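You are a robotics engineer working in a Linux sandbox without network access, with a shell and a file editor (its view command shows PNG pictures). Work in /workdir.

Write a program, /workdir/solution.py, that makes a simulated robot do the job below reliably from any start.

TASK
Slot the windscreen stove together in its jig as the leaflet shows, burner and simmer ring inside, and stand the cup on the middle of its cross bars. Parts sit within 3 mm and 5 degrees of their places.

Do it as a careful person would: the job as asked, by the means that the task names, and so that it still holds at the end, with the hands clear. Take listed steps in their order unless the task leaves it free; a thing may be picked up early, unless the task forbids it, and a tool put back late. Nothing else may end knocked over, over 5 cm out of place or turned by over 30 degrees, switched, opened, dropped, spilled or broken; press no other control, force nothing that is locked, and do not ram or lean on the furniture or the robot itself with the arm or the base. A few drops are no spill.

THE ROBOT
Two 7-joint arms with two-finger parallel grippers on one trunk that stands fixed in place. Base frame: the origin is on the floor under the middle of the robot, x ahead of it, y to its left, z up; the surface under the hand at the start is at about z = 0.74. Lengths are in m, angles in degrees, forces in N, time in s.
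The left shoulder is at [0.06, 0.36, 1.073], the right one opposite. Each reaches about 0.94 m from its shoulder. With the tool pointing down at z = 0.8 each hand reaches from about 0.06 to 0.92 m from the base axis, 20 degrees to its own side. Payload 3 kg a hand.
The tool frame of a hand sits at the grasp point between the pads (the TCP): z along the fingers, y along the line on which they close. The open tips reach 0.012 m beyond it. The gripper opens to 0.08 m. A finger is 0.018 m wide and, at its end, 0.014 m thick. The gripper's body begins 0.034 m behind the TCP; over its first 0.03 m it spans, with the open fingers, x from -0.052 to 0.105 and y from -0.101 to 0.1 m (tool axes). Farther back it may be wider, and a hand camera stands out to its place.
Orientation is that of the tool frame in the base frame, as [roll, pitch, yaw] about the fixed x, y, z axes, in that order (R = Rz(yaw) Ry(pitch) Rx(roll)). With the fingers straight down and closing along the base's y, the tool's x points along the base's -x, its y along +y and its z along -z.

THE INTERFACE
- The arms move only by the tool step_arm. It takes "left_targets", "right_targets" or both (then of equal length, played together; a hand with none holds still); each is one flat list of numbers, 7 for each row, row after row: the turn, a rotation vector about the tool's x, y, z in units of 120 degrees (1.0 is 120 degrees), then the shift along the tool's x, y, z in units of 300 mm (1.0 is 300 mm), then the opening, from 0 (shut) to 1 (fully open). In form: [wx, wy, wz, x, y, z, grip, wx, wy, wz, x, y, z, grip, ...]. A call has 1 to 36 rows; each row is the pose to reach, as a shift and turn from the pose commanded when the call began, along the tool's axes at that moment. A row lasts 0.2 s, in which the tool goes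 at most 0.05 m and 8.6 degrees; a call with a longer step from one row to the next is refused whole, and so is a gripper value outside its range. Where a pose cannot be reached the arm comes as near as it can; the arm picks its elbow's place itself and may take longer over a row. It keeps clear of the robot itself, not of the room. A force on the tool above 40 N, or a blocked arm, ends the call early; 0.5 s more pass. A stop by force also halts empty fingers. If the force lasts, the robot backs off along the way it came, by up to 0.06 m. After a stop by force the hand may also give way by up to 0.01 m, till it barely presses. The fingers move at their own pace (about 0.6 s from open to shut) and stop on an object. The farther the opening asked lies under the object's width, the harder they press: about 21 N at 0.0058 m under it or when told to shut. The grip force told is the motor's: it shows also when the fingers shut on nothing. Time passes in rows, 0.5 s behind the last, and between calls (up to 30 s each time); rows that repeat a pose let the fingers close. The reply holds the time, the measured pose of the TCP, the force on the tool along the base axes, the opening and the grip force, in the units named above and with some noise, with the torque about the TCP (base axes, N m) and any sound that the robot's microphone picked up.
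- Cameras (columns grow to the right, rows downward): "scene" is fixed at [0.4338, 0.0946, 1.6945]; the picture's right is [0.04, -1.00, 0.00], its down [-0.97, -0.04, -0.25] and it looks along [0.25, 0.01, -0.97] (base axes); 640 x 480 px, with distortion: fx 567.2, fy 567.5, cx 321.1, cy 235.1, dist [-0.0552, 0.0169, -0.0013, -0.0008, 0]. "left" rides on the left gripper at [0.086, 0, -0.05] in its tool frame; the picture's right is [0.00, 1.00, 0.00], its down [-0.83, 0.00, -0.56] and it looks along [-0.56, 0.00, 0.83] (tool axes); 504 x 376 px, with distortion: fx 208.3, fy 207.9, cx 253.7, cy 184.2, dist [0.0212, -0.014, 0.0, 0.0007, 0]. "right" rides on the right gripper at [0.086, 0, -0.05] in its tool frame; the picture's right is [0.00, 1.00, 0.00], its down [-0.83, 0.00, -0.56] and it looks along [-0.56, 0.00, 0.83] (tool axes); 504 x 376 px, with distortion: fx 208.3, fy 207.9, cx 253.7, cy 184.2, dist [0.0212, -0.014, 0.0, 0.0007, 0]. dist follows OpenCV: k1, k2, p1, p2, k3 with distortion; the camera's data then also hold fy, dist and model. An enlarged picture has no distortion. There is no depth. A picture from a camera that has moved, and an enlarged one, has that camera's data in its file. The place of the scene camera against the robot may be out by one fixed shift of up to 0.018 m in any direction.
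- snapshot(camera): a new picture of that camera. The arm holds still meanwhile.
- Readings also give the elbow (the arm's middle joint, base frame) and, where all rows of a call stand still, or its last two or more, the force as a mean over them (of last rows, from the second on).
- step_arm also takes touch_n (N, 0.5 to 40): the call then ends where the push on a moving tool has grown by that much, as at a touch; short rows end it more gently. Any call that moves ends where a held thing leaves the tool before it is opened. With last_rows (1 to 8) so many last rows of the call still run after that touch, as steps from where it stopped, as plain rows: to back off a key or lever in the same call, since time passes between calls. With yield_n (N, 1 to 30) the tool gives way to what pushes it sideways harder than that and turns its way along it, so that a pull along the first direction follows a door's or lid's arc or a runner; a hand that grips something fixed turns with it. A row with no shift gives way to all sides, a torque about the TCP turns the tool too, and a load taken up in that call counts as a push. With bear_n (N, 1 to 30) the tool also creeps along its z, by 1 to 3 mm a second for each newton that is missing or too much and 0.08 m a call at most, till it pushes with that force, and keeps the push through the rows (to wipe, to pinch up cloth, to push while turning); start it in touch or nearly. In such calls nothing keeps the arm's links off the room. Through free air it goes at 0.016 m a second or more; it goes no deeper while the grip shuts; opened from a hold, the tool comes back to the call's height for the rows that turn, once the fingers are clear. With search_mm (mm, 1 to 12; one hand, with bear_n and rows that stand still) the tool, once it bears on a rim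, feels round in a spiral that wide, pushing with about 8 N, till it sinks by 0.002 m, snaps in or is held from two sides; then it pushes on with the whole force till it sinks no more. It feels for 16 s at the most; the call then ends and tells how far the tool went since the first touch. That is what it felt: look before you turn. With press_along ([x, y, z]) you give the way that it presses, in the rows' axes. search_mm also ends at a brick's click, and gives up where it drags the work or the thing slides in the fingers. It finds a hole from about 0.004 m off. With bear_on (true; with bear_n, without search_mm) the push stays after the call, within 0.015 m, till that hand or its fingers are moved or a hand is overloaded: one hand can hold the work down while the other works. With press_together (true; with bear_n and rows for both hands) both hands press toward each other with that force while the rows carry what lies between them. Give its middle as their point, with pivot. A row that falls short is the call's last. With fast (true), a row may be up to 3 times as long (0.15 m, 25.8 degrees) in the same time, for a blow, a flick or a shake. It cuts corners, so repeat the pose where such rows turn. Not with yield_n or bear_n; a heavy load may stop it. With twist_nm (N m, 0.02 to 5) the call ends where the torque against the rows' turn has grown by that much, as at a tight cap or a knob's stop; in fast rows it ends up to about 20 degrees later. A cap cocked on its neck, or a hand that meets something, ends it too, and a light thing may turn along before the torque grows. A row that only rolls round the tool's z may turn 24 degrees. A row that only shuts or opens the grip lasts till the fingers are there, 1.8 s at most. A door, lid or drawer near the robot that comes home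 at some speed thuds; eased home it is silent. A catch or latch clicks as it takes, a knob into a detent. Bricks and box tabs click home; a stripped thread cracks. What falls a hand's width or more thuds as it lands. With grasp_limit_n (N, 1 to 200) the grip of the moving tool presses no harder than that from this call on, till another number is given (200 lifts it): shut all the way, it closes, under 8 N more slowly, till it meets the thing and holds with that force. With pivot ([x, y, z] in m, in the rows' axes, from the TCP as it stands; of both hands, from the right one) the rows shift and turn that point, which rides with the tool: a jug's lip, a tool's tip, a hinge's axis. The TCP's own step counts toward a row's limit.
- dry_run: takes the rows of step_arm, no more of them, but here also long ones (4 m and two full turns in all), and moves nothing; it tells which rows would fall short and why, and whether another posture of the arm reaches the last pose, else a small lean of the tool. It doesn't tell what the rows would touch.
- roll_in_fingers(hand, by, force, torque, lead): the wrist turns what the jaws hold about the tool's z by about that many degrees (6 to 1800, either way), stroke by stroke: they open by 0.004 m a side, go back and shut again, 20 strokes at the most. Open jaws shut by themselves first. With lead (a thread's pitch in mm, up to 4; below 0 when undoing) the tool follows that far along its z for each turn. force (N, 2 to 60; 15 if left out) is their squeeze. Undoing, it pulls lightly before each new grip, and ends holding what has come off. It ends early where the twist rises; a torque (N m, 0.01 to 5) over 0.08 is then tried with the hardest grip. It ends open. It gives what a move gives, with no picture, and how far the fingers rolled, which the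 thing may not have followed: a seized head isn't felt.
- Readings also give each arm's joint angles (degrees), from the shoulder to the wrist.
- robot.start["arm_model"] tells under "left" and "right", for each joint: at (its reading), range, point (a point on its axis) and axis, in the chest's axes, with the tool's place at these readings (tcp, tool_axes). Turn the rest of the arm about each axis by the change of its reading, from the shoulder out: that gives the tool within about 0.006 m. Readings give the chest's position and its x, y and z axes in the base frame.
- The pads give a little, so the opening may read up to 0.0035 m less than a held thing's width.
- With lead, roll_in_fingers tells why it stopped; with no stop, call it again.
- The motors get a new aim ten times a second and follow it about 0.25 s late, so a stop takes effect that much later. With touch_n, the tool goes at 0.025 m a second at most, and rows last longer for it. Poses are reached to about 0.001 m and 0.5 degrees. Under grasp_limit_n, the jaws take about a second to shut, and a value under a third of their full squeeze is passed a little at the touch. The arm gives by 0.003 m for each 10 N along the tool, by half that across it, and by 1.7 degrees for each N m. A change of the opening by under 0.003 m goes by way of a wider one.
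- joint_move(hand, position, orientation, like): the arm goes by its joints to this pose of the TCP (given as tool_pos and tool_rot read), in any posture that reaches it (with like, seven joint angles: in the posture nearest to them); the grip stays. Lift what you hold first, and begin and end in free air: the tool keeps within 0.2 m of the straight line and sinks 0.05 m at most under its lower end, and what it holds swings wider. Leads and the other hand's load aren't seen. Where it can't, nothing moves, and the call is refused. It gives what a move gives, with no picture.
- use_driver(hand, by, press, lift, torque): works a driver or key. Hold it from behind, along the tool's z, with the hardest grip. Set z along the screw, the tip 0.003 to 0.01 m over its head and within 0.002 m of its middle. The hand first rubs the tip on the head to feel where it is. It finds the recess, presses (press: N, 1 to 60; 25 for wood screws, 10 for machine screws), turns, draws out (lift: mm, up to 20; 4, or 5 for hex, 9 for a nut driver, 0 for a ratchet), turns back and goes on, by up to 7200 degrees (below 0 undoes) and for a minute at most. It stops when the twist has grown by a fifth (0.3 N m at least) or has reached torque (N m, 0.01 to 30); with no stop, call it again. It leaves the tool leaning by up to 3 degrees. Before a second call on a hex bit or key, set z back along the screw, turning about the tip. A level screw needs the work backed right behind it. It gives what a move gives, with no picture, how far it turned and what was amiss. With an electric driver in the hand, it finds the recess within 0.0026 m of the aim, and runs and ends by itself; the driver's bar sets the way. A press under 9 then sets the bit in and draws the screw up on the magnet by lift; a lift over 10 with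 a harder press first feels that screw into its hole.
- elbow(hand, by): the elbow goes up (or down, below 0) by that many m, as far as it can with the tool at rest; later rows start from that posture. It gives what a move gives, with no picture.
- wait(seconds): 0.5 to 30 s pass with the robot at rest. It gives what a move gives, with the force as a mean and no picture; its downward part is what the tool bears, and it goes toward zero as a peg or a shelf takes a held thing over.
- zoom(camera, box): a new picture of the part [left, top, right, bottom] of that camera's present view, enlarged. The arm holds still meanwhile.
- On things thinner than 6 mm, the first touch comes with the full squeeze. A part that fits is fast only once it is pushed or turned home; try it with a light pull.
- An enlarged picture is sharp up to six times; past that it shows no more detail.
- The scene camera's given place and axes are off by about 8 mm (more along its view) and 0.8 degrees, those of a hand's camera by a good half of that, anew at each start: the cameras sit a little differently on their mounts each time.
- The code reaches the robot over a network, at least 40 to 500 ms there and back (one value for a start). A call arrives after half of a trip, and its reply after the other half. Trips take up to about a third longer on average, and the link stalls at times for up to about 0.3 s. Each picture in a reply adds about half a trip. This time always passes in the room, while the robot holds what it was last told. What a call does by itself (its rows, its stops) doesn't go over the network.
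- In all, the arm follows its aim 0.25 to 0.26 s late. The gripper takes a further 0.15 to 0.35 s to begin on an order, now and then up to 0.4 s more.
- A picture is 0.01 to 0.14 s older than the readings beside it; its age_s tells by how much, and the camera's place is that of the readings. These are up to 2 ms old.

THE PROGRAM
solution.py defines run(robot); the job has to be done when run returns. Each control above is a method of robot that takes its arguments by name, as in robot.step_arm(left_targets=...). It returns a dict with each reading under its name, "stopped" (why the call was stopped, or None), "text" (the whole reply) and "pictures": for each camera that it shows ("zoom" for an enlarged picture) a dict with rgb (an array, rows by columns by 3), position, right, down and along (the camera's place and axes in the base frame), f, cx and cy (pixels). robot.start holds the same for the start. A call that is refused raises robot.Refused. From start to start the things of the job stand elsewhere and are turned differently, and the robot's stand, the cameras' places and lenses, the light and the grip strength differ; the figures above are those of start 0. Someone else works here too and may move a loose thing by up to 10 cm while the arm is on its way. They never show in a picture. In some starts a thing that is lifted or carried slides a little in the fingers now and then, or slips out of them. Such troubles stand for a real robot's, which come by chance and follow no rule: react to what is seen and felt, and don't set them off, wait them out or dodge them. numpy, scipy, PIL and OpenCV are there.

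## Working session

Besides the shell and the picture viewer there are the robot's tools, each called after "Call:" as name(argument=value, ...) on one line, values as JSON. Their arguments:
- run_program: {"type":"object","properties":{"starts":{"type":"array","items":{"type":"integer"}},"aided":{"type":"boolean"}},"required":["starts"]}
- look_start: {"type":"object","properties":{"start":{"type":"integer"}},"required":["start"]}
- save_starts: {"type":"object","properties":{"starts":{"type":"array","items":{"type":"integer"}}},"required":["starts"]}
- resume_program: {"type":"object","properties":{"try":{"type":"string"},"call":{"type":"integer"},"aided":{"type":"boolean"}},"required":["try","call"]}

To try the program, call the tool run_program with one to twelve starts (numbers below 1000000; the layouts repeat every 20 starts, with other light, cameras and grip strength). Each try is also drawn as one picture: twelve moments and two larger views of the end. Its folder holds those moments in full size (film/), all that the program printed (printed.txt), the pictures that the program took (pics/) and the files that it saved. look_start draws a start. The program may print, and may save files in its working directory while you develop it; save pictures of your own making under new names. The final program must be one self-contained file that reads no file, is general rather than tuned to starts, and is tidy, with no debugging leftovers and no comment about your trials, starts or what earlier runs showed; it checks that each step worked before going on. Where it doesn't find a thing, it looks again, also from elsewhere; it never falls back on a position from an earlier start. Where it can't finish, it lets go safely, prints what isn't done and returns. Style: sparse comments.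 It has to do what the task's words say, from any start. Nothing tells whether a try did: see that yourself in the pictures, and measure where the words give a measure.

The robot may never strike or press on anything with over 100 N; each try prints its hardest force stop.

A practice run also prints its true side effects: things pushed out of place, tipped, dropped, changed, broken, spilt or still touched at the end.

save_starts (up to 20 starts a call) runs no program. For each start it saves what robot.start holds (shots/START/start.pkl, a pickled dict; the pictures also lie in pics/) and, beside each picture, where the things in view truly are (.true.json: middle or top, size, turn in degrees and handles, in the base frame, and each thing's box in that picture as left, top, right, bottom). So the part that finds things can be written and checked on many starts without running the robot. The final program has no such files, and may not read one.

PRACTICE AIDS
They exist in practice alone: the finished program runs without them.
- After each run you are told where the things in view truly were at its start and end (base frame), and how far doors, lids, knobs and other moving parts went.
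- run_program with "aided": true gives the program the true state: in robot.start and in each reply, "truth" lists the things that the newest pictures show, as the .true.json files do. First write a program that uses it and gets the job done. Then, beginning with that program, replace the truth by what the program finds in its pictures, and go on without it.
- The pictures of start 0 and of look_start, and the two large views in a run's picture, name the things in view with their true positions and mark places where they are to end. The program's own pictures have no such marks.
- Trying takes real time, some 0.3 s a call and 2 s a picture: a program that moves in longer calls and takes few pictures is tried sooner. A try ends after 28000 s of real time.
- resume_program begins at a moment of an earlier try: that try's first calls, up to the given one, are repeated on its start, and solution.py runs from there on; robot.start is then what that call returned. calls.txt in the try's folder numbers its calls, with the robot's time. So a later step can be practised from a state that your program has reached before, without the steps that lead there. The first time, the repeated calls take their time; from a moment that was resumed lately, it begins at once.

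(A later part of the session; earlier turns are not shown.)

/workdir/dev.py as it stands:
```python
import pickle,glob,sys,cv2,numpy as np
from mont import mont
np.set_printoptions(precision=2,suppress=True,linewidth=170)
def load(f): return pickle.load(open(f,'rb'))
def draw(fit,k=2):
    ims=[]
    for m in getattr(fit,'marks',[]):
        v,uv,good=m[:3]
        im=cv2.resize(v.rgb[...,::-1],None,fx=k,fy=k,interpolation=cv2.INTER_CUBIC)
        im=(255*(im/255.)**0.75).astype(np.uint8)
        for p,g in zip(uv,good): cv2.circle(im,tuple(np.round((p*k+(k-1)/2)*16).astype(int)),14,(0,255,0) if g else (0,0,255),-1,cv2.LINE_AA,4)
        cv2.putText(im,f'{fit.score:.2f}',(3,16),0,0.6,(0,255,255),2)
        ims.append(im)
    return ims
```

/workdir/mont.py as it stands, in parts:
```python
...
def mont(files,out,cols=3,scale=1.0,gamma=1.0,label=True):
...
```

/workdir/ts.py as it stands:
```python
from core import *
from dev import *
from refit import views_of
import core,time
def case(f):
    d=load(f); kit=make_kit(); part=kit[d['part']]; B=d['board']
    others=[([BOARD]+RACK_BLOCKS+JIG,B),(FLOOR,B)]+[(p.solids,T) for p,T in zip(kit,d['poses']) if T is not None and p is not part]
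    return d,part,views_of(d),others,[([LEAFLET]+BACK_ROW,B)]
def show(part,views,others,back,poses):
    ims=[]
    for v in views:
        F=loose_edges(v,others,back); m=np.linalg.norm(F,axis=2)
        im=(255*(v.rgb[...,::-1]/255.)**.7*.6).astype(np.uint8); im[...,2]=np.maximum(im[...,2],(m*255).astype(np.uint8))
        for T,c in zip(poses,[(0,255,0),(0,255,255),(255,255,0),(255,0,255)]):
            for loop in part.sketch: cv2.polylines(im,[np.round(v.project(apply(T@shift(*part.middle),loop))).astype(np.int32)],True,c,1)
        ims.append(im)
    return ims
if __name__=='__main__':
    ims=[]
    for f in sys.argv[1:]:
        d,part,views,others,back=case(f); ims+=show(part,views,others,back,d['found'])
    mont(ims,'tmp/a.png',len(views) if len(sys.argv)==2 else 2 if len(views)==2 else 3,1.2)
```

```bash
cd /workdir; for s in 31 32 33; do echo "=== $s"; grep -nE "TROUBLE|END|recover|set_aside|hand_over|drag|Traceback|FORCED|BEAR|lay_down|build_in|TRUTH stove" runs/019_start$s/log.txt | cut -c1-170 | head -34; done
```

```text
=== 31
19:[ 26] build_in burner t 46.7 real 84
58:[ 63] build_in simmer ring t 100.6 real 193
62:[ 67]  drag simmer ring t 107.6 real 204
64:[ 72]   BEAR t: 125.7 | left_tool_pos: [0.6475, 0.3176, 0.7644] | left_tool_rot: [-180.0, 0.0, 135.1] | left_ft_force: [-0.9, -1.4, 5.7] | left_moment: [-0.01, 0.0, -0
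87:[ 96] build_in first side wall t 165.2 real 307
110:[123] build_in second side wall t 205.1 real 423
132:[149] build_in first end wall t 241.8 real 534
160:[176] build_in second end wall t 282.6 real 665
183:[203] build_in brass cross bar t 327.1 real 804
195:[218]  FORCED DROP brass cross bar at [21.0 -59.2 130.6 89.8 -155.8 0.5]
199:[220]  TROUBLE forced drop [0.0798, 0.0001]
200:[220] recover brass cross bar t 352.4 real 858
256:[252] build_in brass cross bar t 417.8 real 973
261:[256]  drag brass cross bar t 425.9 real 986
262:[256]   TROUBLE there is no way to take the brass cross bar [0.0798, 0.0797]
263:[256] recover brass cross bar t 425.9 real 986
274:[272] build_in brass cross bar t 452.6 real 1025
288:[276]  drag brass cross bar t 458.8 real 1041
290:[281]   BEAR t: 484.8 | left_tool_pos: [0.8151, 0.0721, 0.7598] | left_tool_rot: [179.7, -27.7, 0.6] | left_ft_force: [7.5, -3.5, 5.6] | left_moment: [-0.12, -0.05, 0
301:[281]      TRUTH stove floor plate [-21.9 2.6 8.4] 0 -87.0
311:[282]      TRUTH stove floor plate [-22.9 2.6 8.4] 0 -87.0
326:[287]  drag brass cross bar t 498.4 real 1110
327:[287]   TROUBLE there is no way to take the brass cross bar [0.0797, 0.0797]
328:[287] recover brass cross bar t 498.4 real 1111
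415:[325] build_in first side wall t 574.7 real 1240
452:[347]  TROUBLE the fingers missed the first side wall [0.0, 0.0797]
453:[347] recover first side wall t 622.9 real 1323
455:[351] build_in first side wall t 631.4 real 1333
469:[355]  drag first side wall t 638.1 real 1348
470:[355]   TROUBLE there is no way to take the first side wall [0.08, 0.0797]
471:[355] recover first side wall t 638.1 real 1379
520:[388] build_in simmer ring t 722.9 real 1515
529:[398]  TROUBLE the right hand met something: stopped in row 4 (right hand): the force on the tool changed by as much as was asked; the commanded pose now lies on the 
530:[398] recover simmer ring t 761.4 real 1586
=== 32
19:[ 26] build_in burner t 47.0 real 83
39:[ 44]  TROUBLE the burner is no longer where it was [0.064, 0.0797]
40:[ 44] recover burner t 80.6 real 145
42:[ 48] build_in burner t 87.3 real 153
73:[ 79] build_in simmer ring t 132.6 real 243
78:[ 84]  drag simmer ring t 141.5 real 255
81:[ 90]   BEAR t: 159.3 | left_tool_pos: [0.3604, 0.439, 1.0568] | left_tool_rot: [-180.0, 0.1, 159.9] | left_ft_force: [-0.9, -1.0, -0.1] | left_moment: [-0.01, 0.02, -
106:[120] build_in first side wall t 207.2 real 388
118:[134]  FORCED DROP first side wall at [29.5 38.0 167.7 -0.2 179.8 0.2]
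120:[136]  TROUBLE forced drop [0.0, 0.0802]
121:[136] recover first side wall t 231.1 real 446
150:[154] build_in first side wall t 266.9 real 511
164:[158]  drag first side wall t 272.2 real 524
165:[163]   BEAR t: 292.8 | left_tool_pos: [0.7698, 0.1122, 0.761] | left_tool_rot: [179.8, 14.5, 150.0] | left_ft_force: [6.7, -5.3, 4.4] | left_moment: [-0.02, -0.01, 0
176:[163]      TRUTH stove floor plate [-27.1 11.0 7.1] 0 -87.0
186:[164]      TRUTH stove floor plate [-30.1 12.0 7.1] 0 -87.0
201:[173]  TROUBLE the fingers missed the first side wall [0.0, 0.0802]
202:[173] recover first side wall t 337.5 real 718
228:[185] build_in burner t 359.8 real 759
246:[199]     TRUTH stove floor plate [-30.1 12.0 8.1] 0 -87.0
250:[200]     TRUTH stove floor plate [-31.1 11.0 8.1] 1 -87.0
262:[203]     TRUTH stove floor plate [-32.1 8.0 7.1] 0 -87.0
269:[204]     TRUTH stove floor plate [-32.1 7.0 7.1] 0 -87.0
279:[205]     TRUTH stove floor plate [-33.1 6.0 7.1] 0 -87.0
304:[221]     TRUTH stove floor plate [-32.1 6.0 7.1] 0 -87.0
333:[237]  TROUBLE the burner does not go in [0.0478, 0.0802]
334:[237] recover burner t 449.8 real 1002
336:[241]  lay_down t 456.6 real 1013
343:[252] build_in burner t 485.8 real 1061
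395:[301]  TROUBLE the burner does not go in [0.048, 0.0802]
396:[301] recover burner t 563.2 real 1237
398:[305] build_in burner t 569.5 real 1249
431:[341]  TROUBLE the burner does not go in [0.048, 0.0802]
432:[341] recover burner t 605.5 real 1346
=== 33
17:[ 26] build_in burner t 47.7 real 80
40:[ 52] build_in simmer ring t 91.0 real 170
44:[ 56]  drag simmer ring t 98.5 real 181
46:[ 61]   BEAR t: 113.4 | left_tool_pos: [0.6839, 0.3198, 0.766] | left_tool_rot: [179.9, 13.9, 135.0] | left_ft_force: [0.3, -1.5, 6.1] | left_moment: [0.0, 0.02, 0.03]
73:[ 90] build_in first side wall t 159.2 real 291
94:[117] build_in second side wall t 200.8 real 402
116:[141] build_in first end wall t 235.2 real 514
134:[163] build_in second end wall t 272.2 real 622
155:[188] build_in brass cross bar t 314.2 real 759
171:[210] build_in red cross bar t 348.1 real 843
183:[225]  FORCED DROP red cross bar at [75.4 -220.3 100.4 0.8 179.7 0.2]
185:[227]  TROUBLE forced drop [0.0795, 0.0001]
186:[227] recover red cross bar t 372.4 real 892
227:[263] build_in red cross bar t 442.1 real 1013
241:[267]  drag red cross bar t 448.3 real 1026
242:[267]   TROUBLE there is no way to take the red cross bar [0.0795, 0.0799]
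243:[267] recover red cross bar t 448.3 real 1026
257:[287] build_in red cross bar t 482.9 real 1080
271:[291]  drag red cross bar t 489.1 real 1093
272:[291]   TROUBLE there is no way to take the red cross bar [0.0795, 0.0799]
273:[291] recover red cross bar t 489.1 real 1107
289:[313] build_in red cross bar t 545.1 real 1185
304:[318]  drag red cross bar t 555.2 real 1206
305:[318]   TROUBLE there is no way to take the red cross bar [0.0795, 0.0799]
306:[318] recover red cross bar t 555.2 real 1207
322:[340] build_in red cross bar t 599.8 real 1276
337:[345]  drag red cross bar t 610.9 real 1297
340:[351]   BEAR t: 634.9 | left_tool_pos: [0.7976, 0.0054, 0.7595] | left_tool_rot: [-180.0, -27.0, 0.2] | left_ft_force: [-0.3, -0.2, 0.5] | left_moment: [-0.03, -0.02,
355:[357]  drag red cross bar t 650.0 real 1355
358:[364]   BEAR t: 687.5 | left_tool_pos: [0.7639, 0.0659, 0.7601] | left_tool_rot: [179.6, -27.5, -14.5] | left_ft_force: [6.4, -5.1, 6.8] | left_moment: [-0.1, 0.04, 0
369:[364]      TRUTH stove floor plate [-26.0 14.8 7.9] 0 -86.0
379:[365]      TRUTH stove floor plate [-28.0 14.8 7.9] 0 -86.0
393:[369]  drag red cross bar t 698.1 real 1448
394:[369]   TROUBLE there is no way to take the red cross bar [0.08, 0.0799]
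```

```bash
cd /workdir; for s in 18 23 31 32 33 34 35 36; do echo "=== $s"; awk '/FORCED/{f=1} f&&/TRUTH|FORCED|study ->|choose|TROUBLE|hand_over|drag|grip ->|lay_down|build_in|END/{print; n++} n>21{exit}' runs/019_start$s/log.txt | grep -vE "TRUTH (stove|blue|brass sim)" | cut -c1-150; done
```

```text
=== 18
[311]  FORCED DROP first end wall at [-4.0 87.6 171.5 80.8 155.1 -4.4]
[312]     TRUTH black end wall [-123.0 174.9 2.9] 93 135.0
[313]     TRUTH black end wall [-123.0 174.9 0.9] 90 135.0
[313]  TROUBLE forced drop [0.0, 0.0798]
[327]  study -> [-123.2 174.4 -0.4 42.3 101.6 100.8]
[331]  study -> [-123.2 174.7 0.5 41.9 101.1 101.1]
[335]  study -> [0.1 45.8 34.9 0.1 0.1 0.1]
[340]  study -> [-0.0 -46.4 35.2 -0.1 0.1 0.1]
[345]  study -> [0.1 0.3 28.9 0.6 0.1 135.2]
[345] build_in first end wall t 734.2 real 1428
[349]  study -> [-123.2 174.5 0.7 41.7 100.6 101.5]
[350]  choose -> left h-45 lean 0 span 64 n1 tip [30.0 1.0 -32.0] z [0.0 -1.0 -0.0] cost 5.1
[355]     TRUTH black end wall [59.9 -120.2 32.0] 0 0.0
[356]  grip -> left width 62.6 of 64.0
[357]     TRUTH black end wall [-123.0 174.9 16.9] 90 135.0
[357]  hand_over t 787.8 real 1541
[359]      TRUTH black end wall [-284.1 10.9 217.0] 49 6.0
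[366]      TRUTH black end wall [-284.1 10.9 218.0] 49 5.0
[366]   grip -> right width 1.4 of 2.0
[367]      TRUTH black end wall [-284.1 10.9 218.0] 48 6.0
[372]     TRUTH black end wall [-47.1 -0.1 135.0] 0 -90.0
[374]     TRUTH black end wall [-47.1 0.9 135.0] 0 -90.0
=== 23
[125]  FORCED DROP second side wall at [44.4 137.1 172.3 0.3 172.1 -0.2]
[126]     TRUTH silver side wall [36.2 164.9 18.5] 57 0.0
[127]     TRUTH silver side wall [36.2 171.9 13.5] 90 -1.0
[127]  TROUBLE forced drop [0.0, 0.0795]
[141]  study -> [35.7 171.9 12.9 1.3 127.3 126.3]
[145]  study -> [36.0 172.1 13.1 1.6 127.2 126.6]
[149]  study -> [0.1 -46.3 35.7 -2.1 0.0 -0.1]
[154]  study -> [0.3 1.1 29.0 -0.1 0.1 -107.9]
[154] build_in second side wall t 273.6 real 539
[159]  study -> [35.8 172.1 13.0 1.1 127.1 126.3]
[159]  choose -> None
[159]  drag second side wall t 285.8 real 560
[164]      TRUTH silver side wall [-41.8 140.9 1.5] 90 0.0
[165]      TRUTH silver side wall [-42.8 140.9 1.5] 90 0.0
[169]  study -> [-42.3 140.8 0.8 0.1 127.2 127.4]
[170]  choose -> left h-0 lean 0 span 64 n1 tip [30.0 1.2 -32.0] z [0.0 -1.0 -0.0] cost 5.0
[175]     TRUTH black end wall [60.1 217.9 32.5] 3 0.0
[175]     TRUTH black end wall [60.3 -122.1 32.5] 3 0.0
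[176]     TRUTH black end wall [60.1 219.9 32.5] 0 0.0
[176]     TRUTH black end wall [60.3 -120.1 32.5] 0 0.0
[176]  grip -> left width 63.0 of 64.0
[177]     TRUTH silver side wall [-41.8 140.9 17.5] 90 0.0
=== 31
[218]  FORCED DROP brass cross bar at [21.0 -59.2 130.6 89.8 -155.8 0.5]
[219]     TRUTH silver side wall [-0.9 -46.4 35.4] 0 0.0
[219]     TRUTH brass cross bar [-38.9 -68.4 5.4] 90 -174.0
[220]  TROUBLE forced drop [0.0798, 0.0001]
[234]  study -> [173.2 -20.8 -8.4 18.5 -22.1 -85.7]
[238]  study -> [159.2 -46.0 4.8 92.6 98.5 49.9]
[243]  study -> [45.7 -0.1 34.8 0.5 0.7 89.6]
[248]  study -> [-45.6 1.0 34.3 -0.5 0.3 -91.1]
[252]  study -> [0.8 0.7 28.6 0.6 1.2 63.0]
[252] build_in brass cross bar t 417.8 real 973
[256]  study -> [161.8 -46.0 7.7 99.1 105.7 41.9]
[256]  choose -> None
[256]  drag brass cross bar t 425.9 real 986
[256]   TROUBLE there is no way to take the brass cross bar [0.0798, 0.0797]
[264]  study -> [45.8 0.3 35.1 -0.3 0.0 89.5]
[268]  study -> [-46.1 1.0 34.9 -0.2 0.3 -90.8]
[272]  study -> [0.6 0.6 28.9 1.0 1.6 63.0]
[272] build_in brass cross bar t 452.6 real 1025
[276]  study -> [172.5 19.4 -2.0 -30.4 -32.7 89.5]
[276]  choose -> None
[276]  drag brass cross bar t 458.8 real 1041
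=== 32
[134]  FORCED DROP first side wall at [29.5 38.0 167.7 -0.2 179.8 0.2]
[135]     TRUTH silver side wall [29.9 51.0 26.1] 45 -1.0
[136]  TROUBLE forced drop [0.0, 0.0802]
[146]  study -> [158.5 27.0 17.9 27.9 -27.2 -87.4]
[150]  study -> [160.6 1.7 10.0 33.9 -34.6 -85.5]
[154]  study -> [-0.6 0.8 28.9 0.0 1.0 -171.2]
[154] build_in first side wall t 266.9 real 511
[158]  study -> [157.7 -36.1 12.4 103.0 101.7 37.0]
[158]  choose -> None
[158]  drag first side wall t 272.2 real 524
[163]      TRUTH silver side wall [4.9 78.0 11.1] 111 -8.0
[163]      TRUTH silver side wall [26.9 186.0 31.1] 4 3.0
[163]      TRUTH black end wall [24.9 233.0 31.1] 3 3.0
[163]      TRUTH black end wall [39.0 -108.0 31.1] 4 3.0
[163]      TRUTH brass cross bar [41.0 -156.0 11.1] 0 3.0
[163]      TRUTH red cross bar [44.0 -206.0 11.1] 0 3.0
[163]      TRUTH orange banded cup [-2.0 -279.0 18.1] 0 -18.0
=== 33
[225]  FORCED DROP red cross bar at [75.4 -220.3 100.4 0.8 179.7 0.2]
[226]     TRUTH red cross bar [58.9 -220.2 11.9] 0 0.0
[227]  TROUBLE forced drop [0.0795, 0.0001]
[241]  study -> [174.8 -91.7 -17.2 25.3 -24.8 -88.1]
[245]  study -> [173.4 -90.4 -17.6 20.6 -20.6 -88.9]
[249]  study -> [-0.2 -0.1 67.1 -0.2 -0.1 90.0]
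[253]  study -> [44.4 -0.1 36.3 -0.2 0.1 89.6]
[258]  study -> [-46.0 -0.1 35.5 0.3 -0.3 -89.9]
[263]  study -> [0.6 -0.2 28.4 0.1 2.2 -54.1]
[263] build_in red cross bar t 442.1 real 1013
[267]  study -> [171.2 -68.1 -2.9 -22.3 -18.1 87.8]
[267]  choose -> None
[267]  drag red cross bar t 448.3 real 1026
[267]   TROUBLE there is no way to take the red cross bar [0.0795, 0.0799]
[275]  study -> [0.2 0.0 66.8 0.1 0.3 89.9]
[279]  study -> [45.4 -0.0 35.4 0.1 -0.0 89.8]
[283]  study -> [-45.7 -0.0 34.7 0.1 -0.2 -89.8]
[287]  study -> [0.6 -0.4 28.6 -1.0 1.6 -54.1]
[287] build_in red cross bar t 482.9 real 1080
[291]  study -> [173.2 0.9 -9.3 9.6 -9.8 -90.4]
[291]  choose -> None
[291]  drag red cross bar t 489.1 real 1093
=== 34
[224]  FORCED DROP red cross bar at [44.0 -220.5 99.4 0.3 171.7 0.4]
[225]     TRUTH red cross bar [61.8 -220.9 11.5] 7 0.0
[226]  TROUBLE forced drop [0.0795, 0.0]
[240]  study -> [167.9 -82.6 11.4 19.1 -49.2 -87.9]
[244]  study -> [179.5 -44.4 -7.0 95.4 93.3 37.9]
[248]  study -> [-0.3 -0.2 67.3 -0.2 0.2 89.8]
[252]  study -> [45.5 0.2 35.0 0.3 0.5 90.2]
[256]  study -> [-46.1 -0.5 35.0 0.7 -0.6 -89.8]
[260]  study -> [1.2 -0.9 29.2 -1.0 0.9 -80.7]
[260] build_in red cross bar t 514.9 real 1083
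[264]  study -> [176.0 -8.9 -5.1 42.8 -20.1 -77.2]
[264]  choose -> None
[264]  drag red cross bar t 522.7 real 1097
[264]   TROUBLE there is no way to take the red cross bar [0.0795, 0.0798]
[272]  study -> [-0.2 0.1 67.1 0.1 0.1 89.9]
[276]  study -> [45.3 0.2 35.5 -0.1 0.2 90.2]
[280]  study -> [-46.0 -0.4 35.2 0.7 -0.7 -89.8]
[284]  study -> [1.4 -0.7 29.2 -0.7 1.0 -80.7]
[284] build_in red cross bar t 568.6 real 1170
[288]  study -> [183.1 -18.9 -13.2 98.9 105.8 42.1]
[288]  choose -> None
[288]  drag red cross bar t 576.1 real 1182
=== 35
[129]  FORCED DROP second side wall at [28.9 171.0 115.1 0.1 172.2 0.4]
[130]     TRUTH silver side wall [59.0 169.7 32.1] 1 0.0
[131]  TROUBLE forced drop [0.0, 0.0795]
[145]  study -> [58.7 168.9 31.7 -0.4 1.9 -179.9]
[149]  study -> [59.4 169.2 31.8 0.1 -1.9 180.0]
[154]  study -> [0.3 -46.8 34.9 2.2 0.0 0.0]
[158]  study -> [0.1 0.2 28.6 -0.5 0.4 -80.8]
[158] build_in second side wall t 272.4 real 529
[163]  study -> [59.2 169.4 32.0 0.0 -2.1 179.9]
[164]  choose -> left h-0 lean 8 span 2 n2 tip [29.0 -0.0 -28.0] z [-0.1 0.0 -1.0] cost 2.6
[168]     TRUTH silver side wall [59.0 170.7 32.1] 0 0.0
[168]  grip -> left width 1.3 of 2.0
[169]     TRUTH silver side wall [59.0 169.7 48.1] 0 0.0
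[171]     TRUTH silver side wall [1.0 45.7 85.1] 0 0.0
[173]     TRUTH silver side wall [1.0 45.7 84.1] 0 0.0
[176]     TRUTH silver side wall [-1.0 46.7 54.1] 0 0.0
[177]     TRUTH silver side wall [-1.0 45.7 54.1] 0 0.0
[178]     TRUTH silver side wall [0.9 45.7 35.1] 0 0.0
[179]     TRUTH silver side wall [-0.1 -47.3 35.1] 2 0.0
[179]     TRUTH silver side wall [-0.1 45.7 35.1] 0 0.0
[184] build_in first end wall t 309.8 real 617
[188]  study -> [59.8 219.1 31.7 2.0 0.0 -0.0]
=== 36
[101]  FORCED DROP first side wall at [41.4 120.7 117.0 0.1 165.0 0.1]
[102]     TRUTH silver side wall [59.9 121.1 32.1] 3 0.0
[103]  TROUBLE forced drop [0.0001, 0.0803]
[113]  study -> [60.2 120.9 31.4 -0.1 5.1 179.9]
[117]  study -> [60.0 121.7 32.3 0.0 4.9 179.8]
[122]  study -> [1.0 0.8 29.0 0.5 0.1 -18.1]
[122] build_in first side wall t 247.3 real 430
[127]  study -> [60.0 121.6 31.8 -0.0 4.9 179.8]
[128]  choose -> left h-0 lean 15 span 2 n2 tip [16.0 -0.0 -28.0] z [-0.3 0.0 -1.0] cost 2.9
[132]  grip -> left width 1.9 of 2.0
[133]     TRUTH silver side wall [59.9 121.1 48.1] 0 0.0
[135]     TRUTH silver side wall [2.2 -46.0 84.1] 0 0.0
[137]     TRUTH silver side wall [1.2 -46.0 84.1] 0 0.0
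[140]     TRUTH silver side wall [0.2 -46.1 54.1] 0 0.0
[141]     TRUTH silver side wall [0.2 -46.1 35.1] 0 0.0
[146] build_in second side wall t 290.7 real 528
[150]  study -> [59.3 171.0 32.2 -2.2 -0.0 -0.1]
[151]  choose -> left h-0 lean 8 span 2 n2 tip [-16.0 0.0 -28.0] z [0.1 0.0 -1.0] cost 2.3
[155]     TRUTH silver side wall [59.8 170.1 32.1] 0 0.0
[155]  grip -> left width 1.5 of 2.0
[156]     TRUTH silver side wall [59.8 171.1 48.1] 0 0.0
[158]     TRUTH silver side wall [0.0 46.0 82.1] 0 0.0
```

```bash
cd /workdir; for s in 31 32 33; do echo "=== $s"; awk '/FORCED/{f=1} f&&/fit|study|search/{print; n++} n>19{exit}' runs/019_start$s/log.txt | cut -c1-170; done
```

```text
=== 31
[228]  study brass cross bar [34.5 -96.7 0.4] 0.15 0 t 366.4 real 877
[234]   search 5 brass cross bar 245000 2.3s
[234]   fit64 study 0.57 m12 0.58/237 0.49/243 0.78/234 d [0.5 -1.8 0.8 -5.0 1.5 0.2] mid [174.8 -13.4 -11.8 17.0 -21.9 -86.1]
[234]   fit65 study 0.72 m86 0.81/237 0.55/243 0.79/234 d [1.6 -1.6 0.7 -4.4 2.4 0.4] mid [173.2 -15.8 -9.0 18.7 -21.4 -85.7]
[234]   fit66 study 0.70 m80 0.77/241 0.54/250 0.79/240 d [0.3 -1.5 -0.5 4.2 2.3 -0.3] mid [173.1 -20.1 -8.4 109.3 114.1 23.0]
[234]   fit67 study 0.53 m-10 0.43/239 0.49/243 0.78/233 d [1.2 -2.0 1.2 -5.6 0.8 0.5] mid [176.4 -19.6 -14.1 16.3 -23.6 -86.3]
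[234]   fit68 study 0.64 m46 0.65/244 0.52/251 0.78/240 d [-0.4 -1.9 -1.7 4.3 1.2 -0.2] mid [174.3 -13.2 -11.0 109.4 114.0 22.1]
[234]   fit69 study 0.69 m75 0.75/241 0.54/251 0.78/240 d [-0.4 -1.6 -1.2 4.1 2.0 -0.3] mid [173.0 -14.5 -8.7 109.5 114.5 23.7]
[234]   fit70 study 0.73 m90 0.78/237 0.55/243 0.80/234 d [0.5 -1.5 0.4 -4.2 2.9 0.3] mid [173.2 -20.8 -8.4 18.5 -22.1 -85.7]
[234]   fit71 study 0.58 m14 0.50/244 0.51/251 0.78/240 d [-0.7 -2.0 -1.9 5.4 0.2 -0.4] mid [176.0 -19.0 -13.6 109.2 112.7 20.3]
[234]  study -> [173.2 -20.8 -8.4 18.5 -22.1 -85.7]
[234]  study brass cross bar [173.2 -20.8 -8.4] 0.035 2 t 377.8 real 902
[238]   fit72 study 0.67 m46 0.67/246 0.62/242 d [0.4 3.7 1.4 1.6 0.7 -1.1] mid [175.9 -21.0 -5.5 20.6 -22.6 -86.4]
[238]   fit73 study 0.67 m44 0.63/254 0.65/249 d [-2.4 3.8 -1.1 -1.5 0.7 1.1] mid [176.2 -23.0 -5.6 109.7 113.0 25.9]
[238]   search 6 brass cross bar 32250 0.5s
[238]   fit74 study 0.81 m83 0.90/177 0.70/249 d [1.0 -1.0 -1.0 -0.8 -1.8 -0.1] mid [159.8 -12.3 2.7 91.6 103.2 56.2]
[238]   fit75 study 0.74 m62 0.89/177 0.62/248 d [0.6 -1.4 -1.7 2.2 1.3 0.3] mid [165.9 -24.9 -1.5 93.8 96.4 45.7]
[238]   fit76 study 0.85 m116 0.94/251 0.72/248 d [1.1 -1.3 2.1 -0.3 2.2 0.3] mid [159.2 -46.0 4.8 92.6 98.5 49.9]
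[238]   fit77 study 0.54 m-2 0.73/250 0.44/251 d [0.0 -1.0 0.3 0.8 1.0 0.3] mid [169.4 -27.0 -3.3 93.7 96.7 45.3]
[238]   fit78 study 0.84 m89 0.93/167 0.72/241 d [-1.0 -1.0 1.1 0.8 -1.6 0.1] mid [159.7 -12.3 2.8 47.2 -34.4 -76.5]
=== 32
[140]  study first side wall [43.1 75.2 -0.9] 0.15 0 t 238.7 real 457
[146]   search 6 first side wall 245000 2.8s
[146]   fit50 study 0.53 m-16 0.60/417 0.66/411 0.38/446 d [-1.8 -3.4 -2.5 -5.6 0.4 0.2] mid [154.4 -2.5 20.1 104.2 103.5 38.9]
[146]   fit51 study 0.59 m36 0.96/443 0.49/448 0.28/452 d [0.9 -1.5 -1.6 0.3 -0.5 -0.1] mid [158.5 27.0 17.9 27.9 -27.2 -87.4]
[146]   fit52 study 0.53 m-14 0.61/418 0.66/411 0.37/447 d [-2.7 -3.6 -2.1 -5.5 0.3 0.1] mid [154.4 -2.2 20.1 104.2 103.4 38.8]
[146]   fit53 study 0.59 m33 0.97/445 0.50/438 0.28/449 d [1.1 -1.5 -1.7 0.2 0.6 -0.0] mid [158.5 16.4 17.8 28.1 -27.0 -87.3]
[146]   fit54 study 0.59 m32 0.97/448 0.49/438 0.30/446 d [2.3 -1.5 -1.6 0.2 -0.4 -0.2] mid [158.3 -3.0 17.7 27.5 -27.7 -87.5]
[146]   fit55 study 0.47 m-58 0.49/289 0.65/422 0.30/435 d [-1.9 0.5 -3.6 0.6 -1.2 0.0] mid [157.2 25.9 23.3 108.2 107.1 33.0]
[146]   fit56 study 0.47 m-66 0.44/442 0.67/437 0.31/459 d [-1.6 -2.5 3.6 4.3 -0.8 -0.0] mid [154.4 2.1 21.9 30.3 -31.4 -86.8]
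[146]   fit57 study 0.47 m-57 0.52/287 0.62/422 0.32/431 d [-4.5 0.5 -3.6 0.5 -1.2 -0.0] mid [157.1 13.0 23.3 108.1 106.4 32.1]
[146]  study -> [158.5 27.0 17.9 27.9 -27.2 -87.4]
[146]  study first side wall [158.5 27.0 17.9] 0.035 2 t 249.5 real 482
[150]   fit58 study 0.42 m-72 0.37/451 0.55/420 d [0.7 -0.8 1.0 3.1 -1.2 0.6] mid [157.3 26.4 18.2 29.3 -30.7 -86.6]
[150]   fit59 study 0.35 m-110 0.37/429 0.37/382 d [-3.0 -1.0 -0.5 -3.6 -0.5 -0.1] mid [157.4 24.0 17.7 105.4 104.5 36.8]
[150]   search 7 first side wall 32250 0.5s
[150]   fit60 study 0.60 m28 0.39/440 0.87/420 d [-0.5 -1.2 0.6 2.1 -0.4 0.2] mid [160.9 61.9 10.0 34.8 -34.6 -85.3]
[150]   fit61 study 0.61 m36 0.40/450 0.84/417 d [-1.3 -0.7 1.5 1.3 -1.0 0.3] mid [160.6 8.0 10.0 34.0 -34.6 -85.4]
[150]   fit62 study 0.58 m16 0.42/453 0.83/417 d [-0.6 -1.1 0.0 2.5 -0.4 0.2] mid [160.7 19.1 9.9 34.3 -34.6 -85.4]
[150]   fit63 study 0.62 m42 0.43/450 0.85/419 d [-1.7 -1.0 0.9 1.4 0.4 -0.1] mid [160.6 1.7 10.0 33.9 -34.6 -85.5]
[150]   fit64 study 0.58 m14 0.38/440 0.87/380 d [-1.9 -1.1 -0.7 -2.0 -0.4 -0.2] mid [160.8 59.6 10.1 101.5 101.2 41.4]
=== 33
[235]  study red cross bar [60.1 -219.7 -0.1] 0.15 0 t 386.6 real 911
[241]   search 4 red cross bar 245000 2.7s
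[241]   fit58 study 0.68 m69 0.75/252 0.72/256 0.45/248 d [-1.3 -1.7 1.9 4.6 1.1 0.0] mid [174.5 -93.7 -16.7 110.0 109.5 32.8]
[241]   fit59 study 0.68 m68 0.75/252 0.72/256 0.44/248 d [-0.7 -1.6 2.1 4.2 0.9 -0.1] mid [174.4 -93.2 -16.7 109.9 109.5 32.5]
[241]   fit60 study 0.71 m88 0.74/252 0.72/256 0.46/247 d [-1.2 -1.7 1.4 4.8 1.2 0.1] mid [174.5 -93.4 -16.7 110.0 109.6 32.3]
[241]   fit61 study 0.68 m70 0.73/258 0.72/255 0.44/244 d [-0.8 -1.7 1.7 4.6 0.5 0.1] mid [174.2 -92.9 -16.2 110.1 109.0 31.4]
[241]   fit62 study 0.71 m80 0.80/220 0.79/233 0.44/234 d [-0.5 -1.8 -2.3 -4.2 -0.1 -0.0] mid [174.7 -92.0 -17.1 25.6 -25.2 -88.0]
[241]   fit63 study 0.70 m74 0.83/215 0.79/233 0.43/234 d [-1.1 -1.7 -2.5 -3.7 0.2 0.0] mid [174.6 -91.5 -17.0 25.8 -24.9 -87.9]
[241]   fit64 study 0.78 m115 0.81/219 0.79/233 0.46/234 d [-0.5 -1.8 -2.0 -4.6 0.2 -0.2] mid [174.8 -91.7 -17.2 25.3 -24.8 -88.1]
[241]   fit65 study 0.70 m77 0.80/222 0.79/233 0.43/234 d [-0.1 -1.8 -2.5 -4.1 0.2 -0.1] mid [174.5 -92.0 -16.9 25.3 -25.1 -88.1]
[241]  study -> [174.8 -91.7 -17.2 25.3 -24.8 -88.1]
[241]  study red cross bar [174.8 -91.7 -17.2] 0.035 2 t 396.4 real 935
[245]   fit66 study 0.71 m47 0.74/233 0.67/158 d [-1.2 -1.4 0.4 -5.7 -0.3 0.1] mid [173.4 -90.4 -17.6 20.6 -20.6 -88.9]
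[245]   fit67 study 0.59 m12 0.65/247 0.53/198 d [-1.9 -1.4 -0.5 5.6 -0.3 -0.1] mid [173.4 -93.6 -17.5 113.3 112.1 26.3]
[245]   search 5 red cross bar 32250 0.5s
[245]   fit68 study 0.51 m-15 0.44/250 0.58/251 d [0.5 1.2 -0.9 0.4 -0.2 -0.5] mid [154.7 -123.7 12.6 89.1 89.0 54.4]
[245]   fit69 study 0.52 m-10 0.45/251 0.61/222 d [-1.5 1.2 1.5 0.1 1.0 0.2] mid [154.6 -113.0 12.8 48.8 -48.0 -80.4]
[245]   fit70 study 0.56 m4 0.78/233 0.34/228 d [-0.2 0.3 -0.6 0.0 1.2 0.3] mid [171.5 -83.8 -5.1 -22.0 -17.1 88.0]
[245]   fit71 study 0.49 m-23 0.46/250 0.66/222 d [-0.2 0.7 0.6 2.6 -0.1 -0.1] mid [154.7 -95.0 12.3 50.2 -49.2 -79.8]
[245]   fit72 study 0.54 m-5 0.48/251 0.62/223 d [-1.1 1.3 1.0 -0.5 -0.1 0.4] mid [154.7 -123.2 12.7 49.0 -48.3 -80.2]
```

```bash
cd /workdir; python3 - <<'EOF'
from ts import *
ims=[]
for f in ('runs/019_start31/s005.pkl','runs/019_start32/s006.pkl','runs/019_start33/s004.pkl'):
    d,part,views,others,back=case(f); ims+=show(part,views,others,back,d['found'])
mont(ims,'tmp/a.png',3,1.0)
EOF
```

```text
(no output)
```

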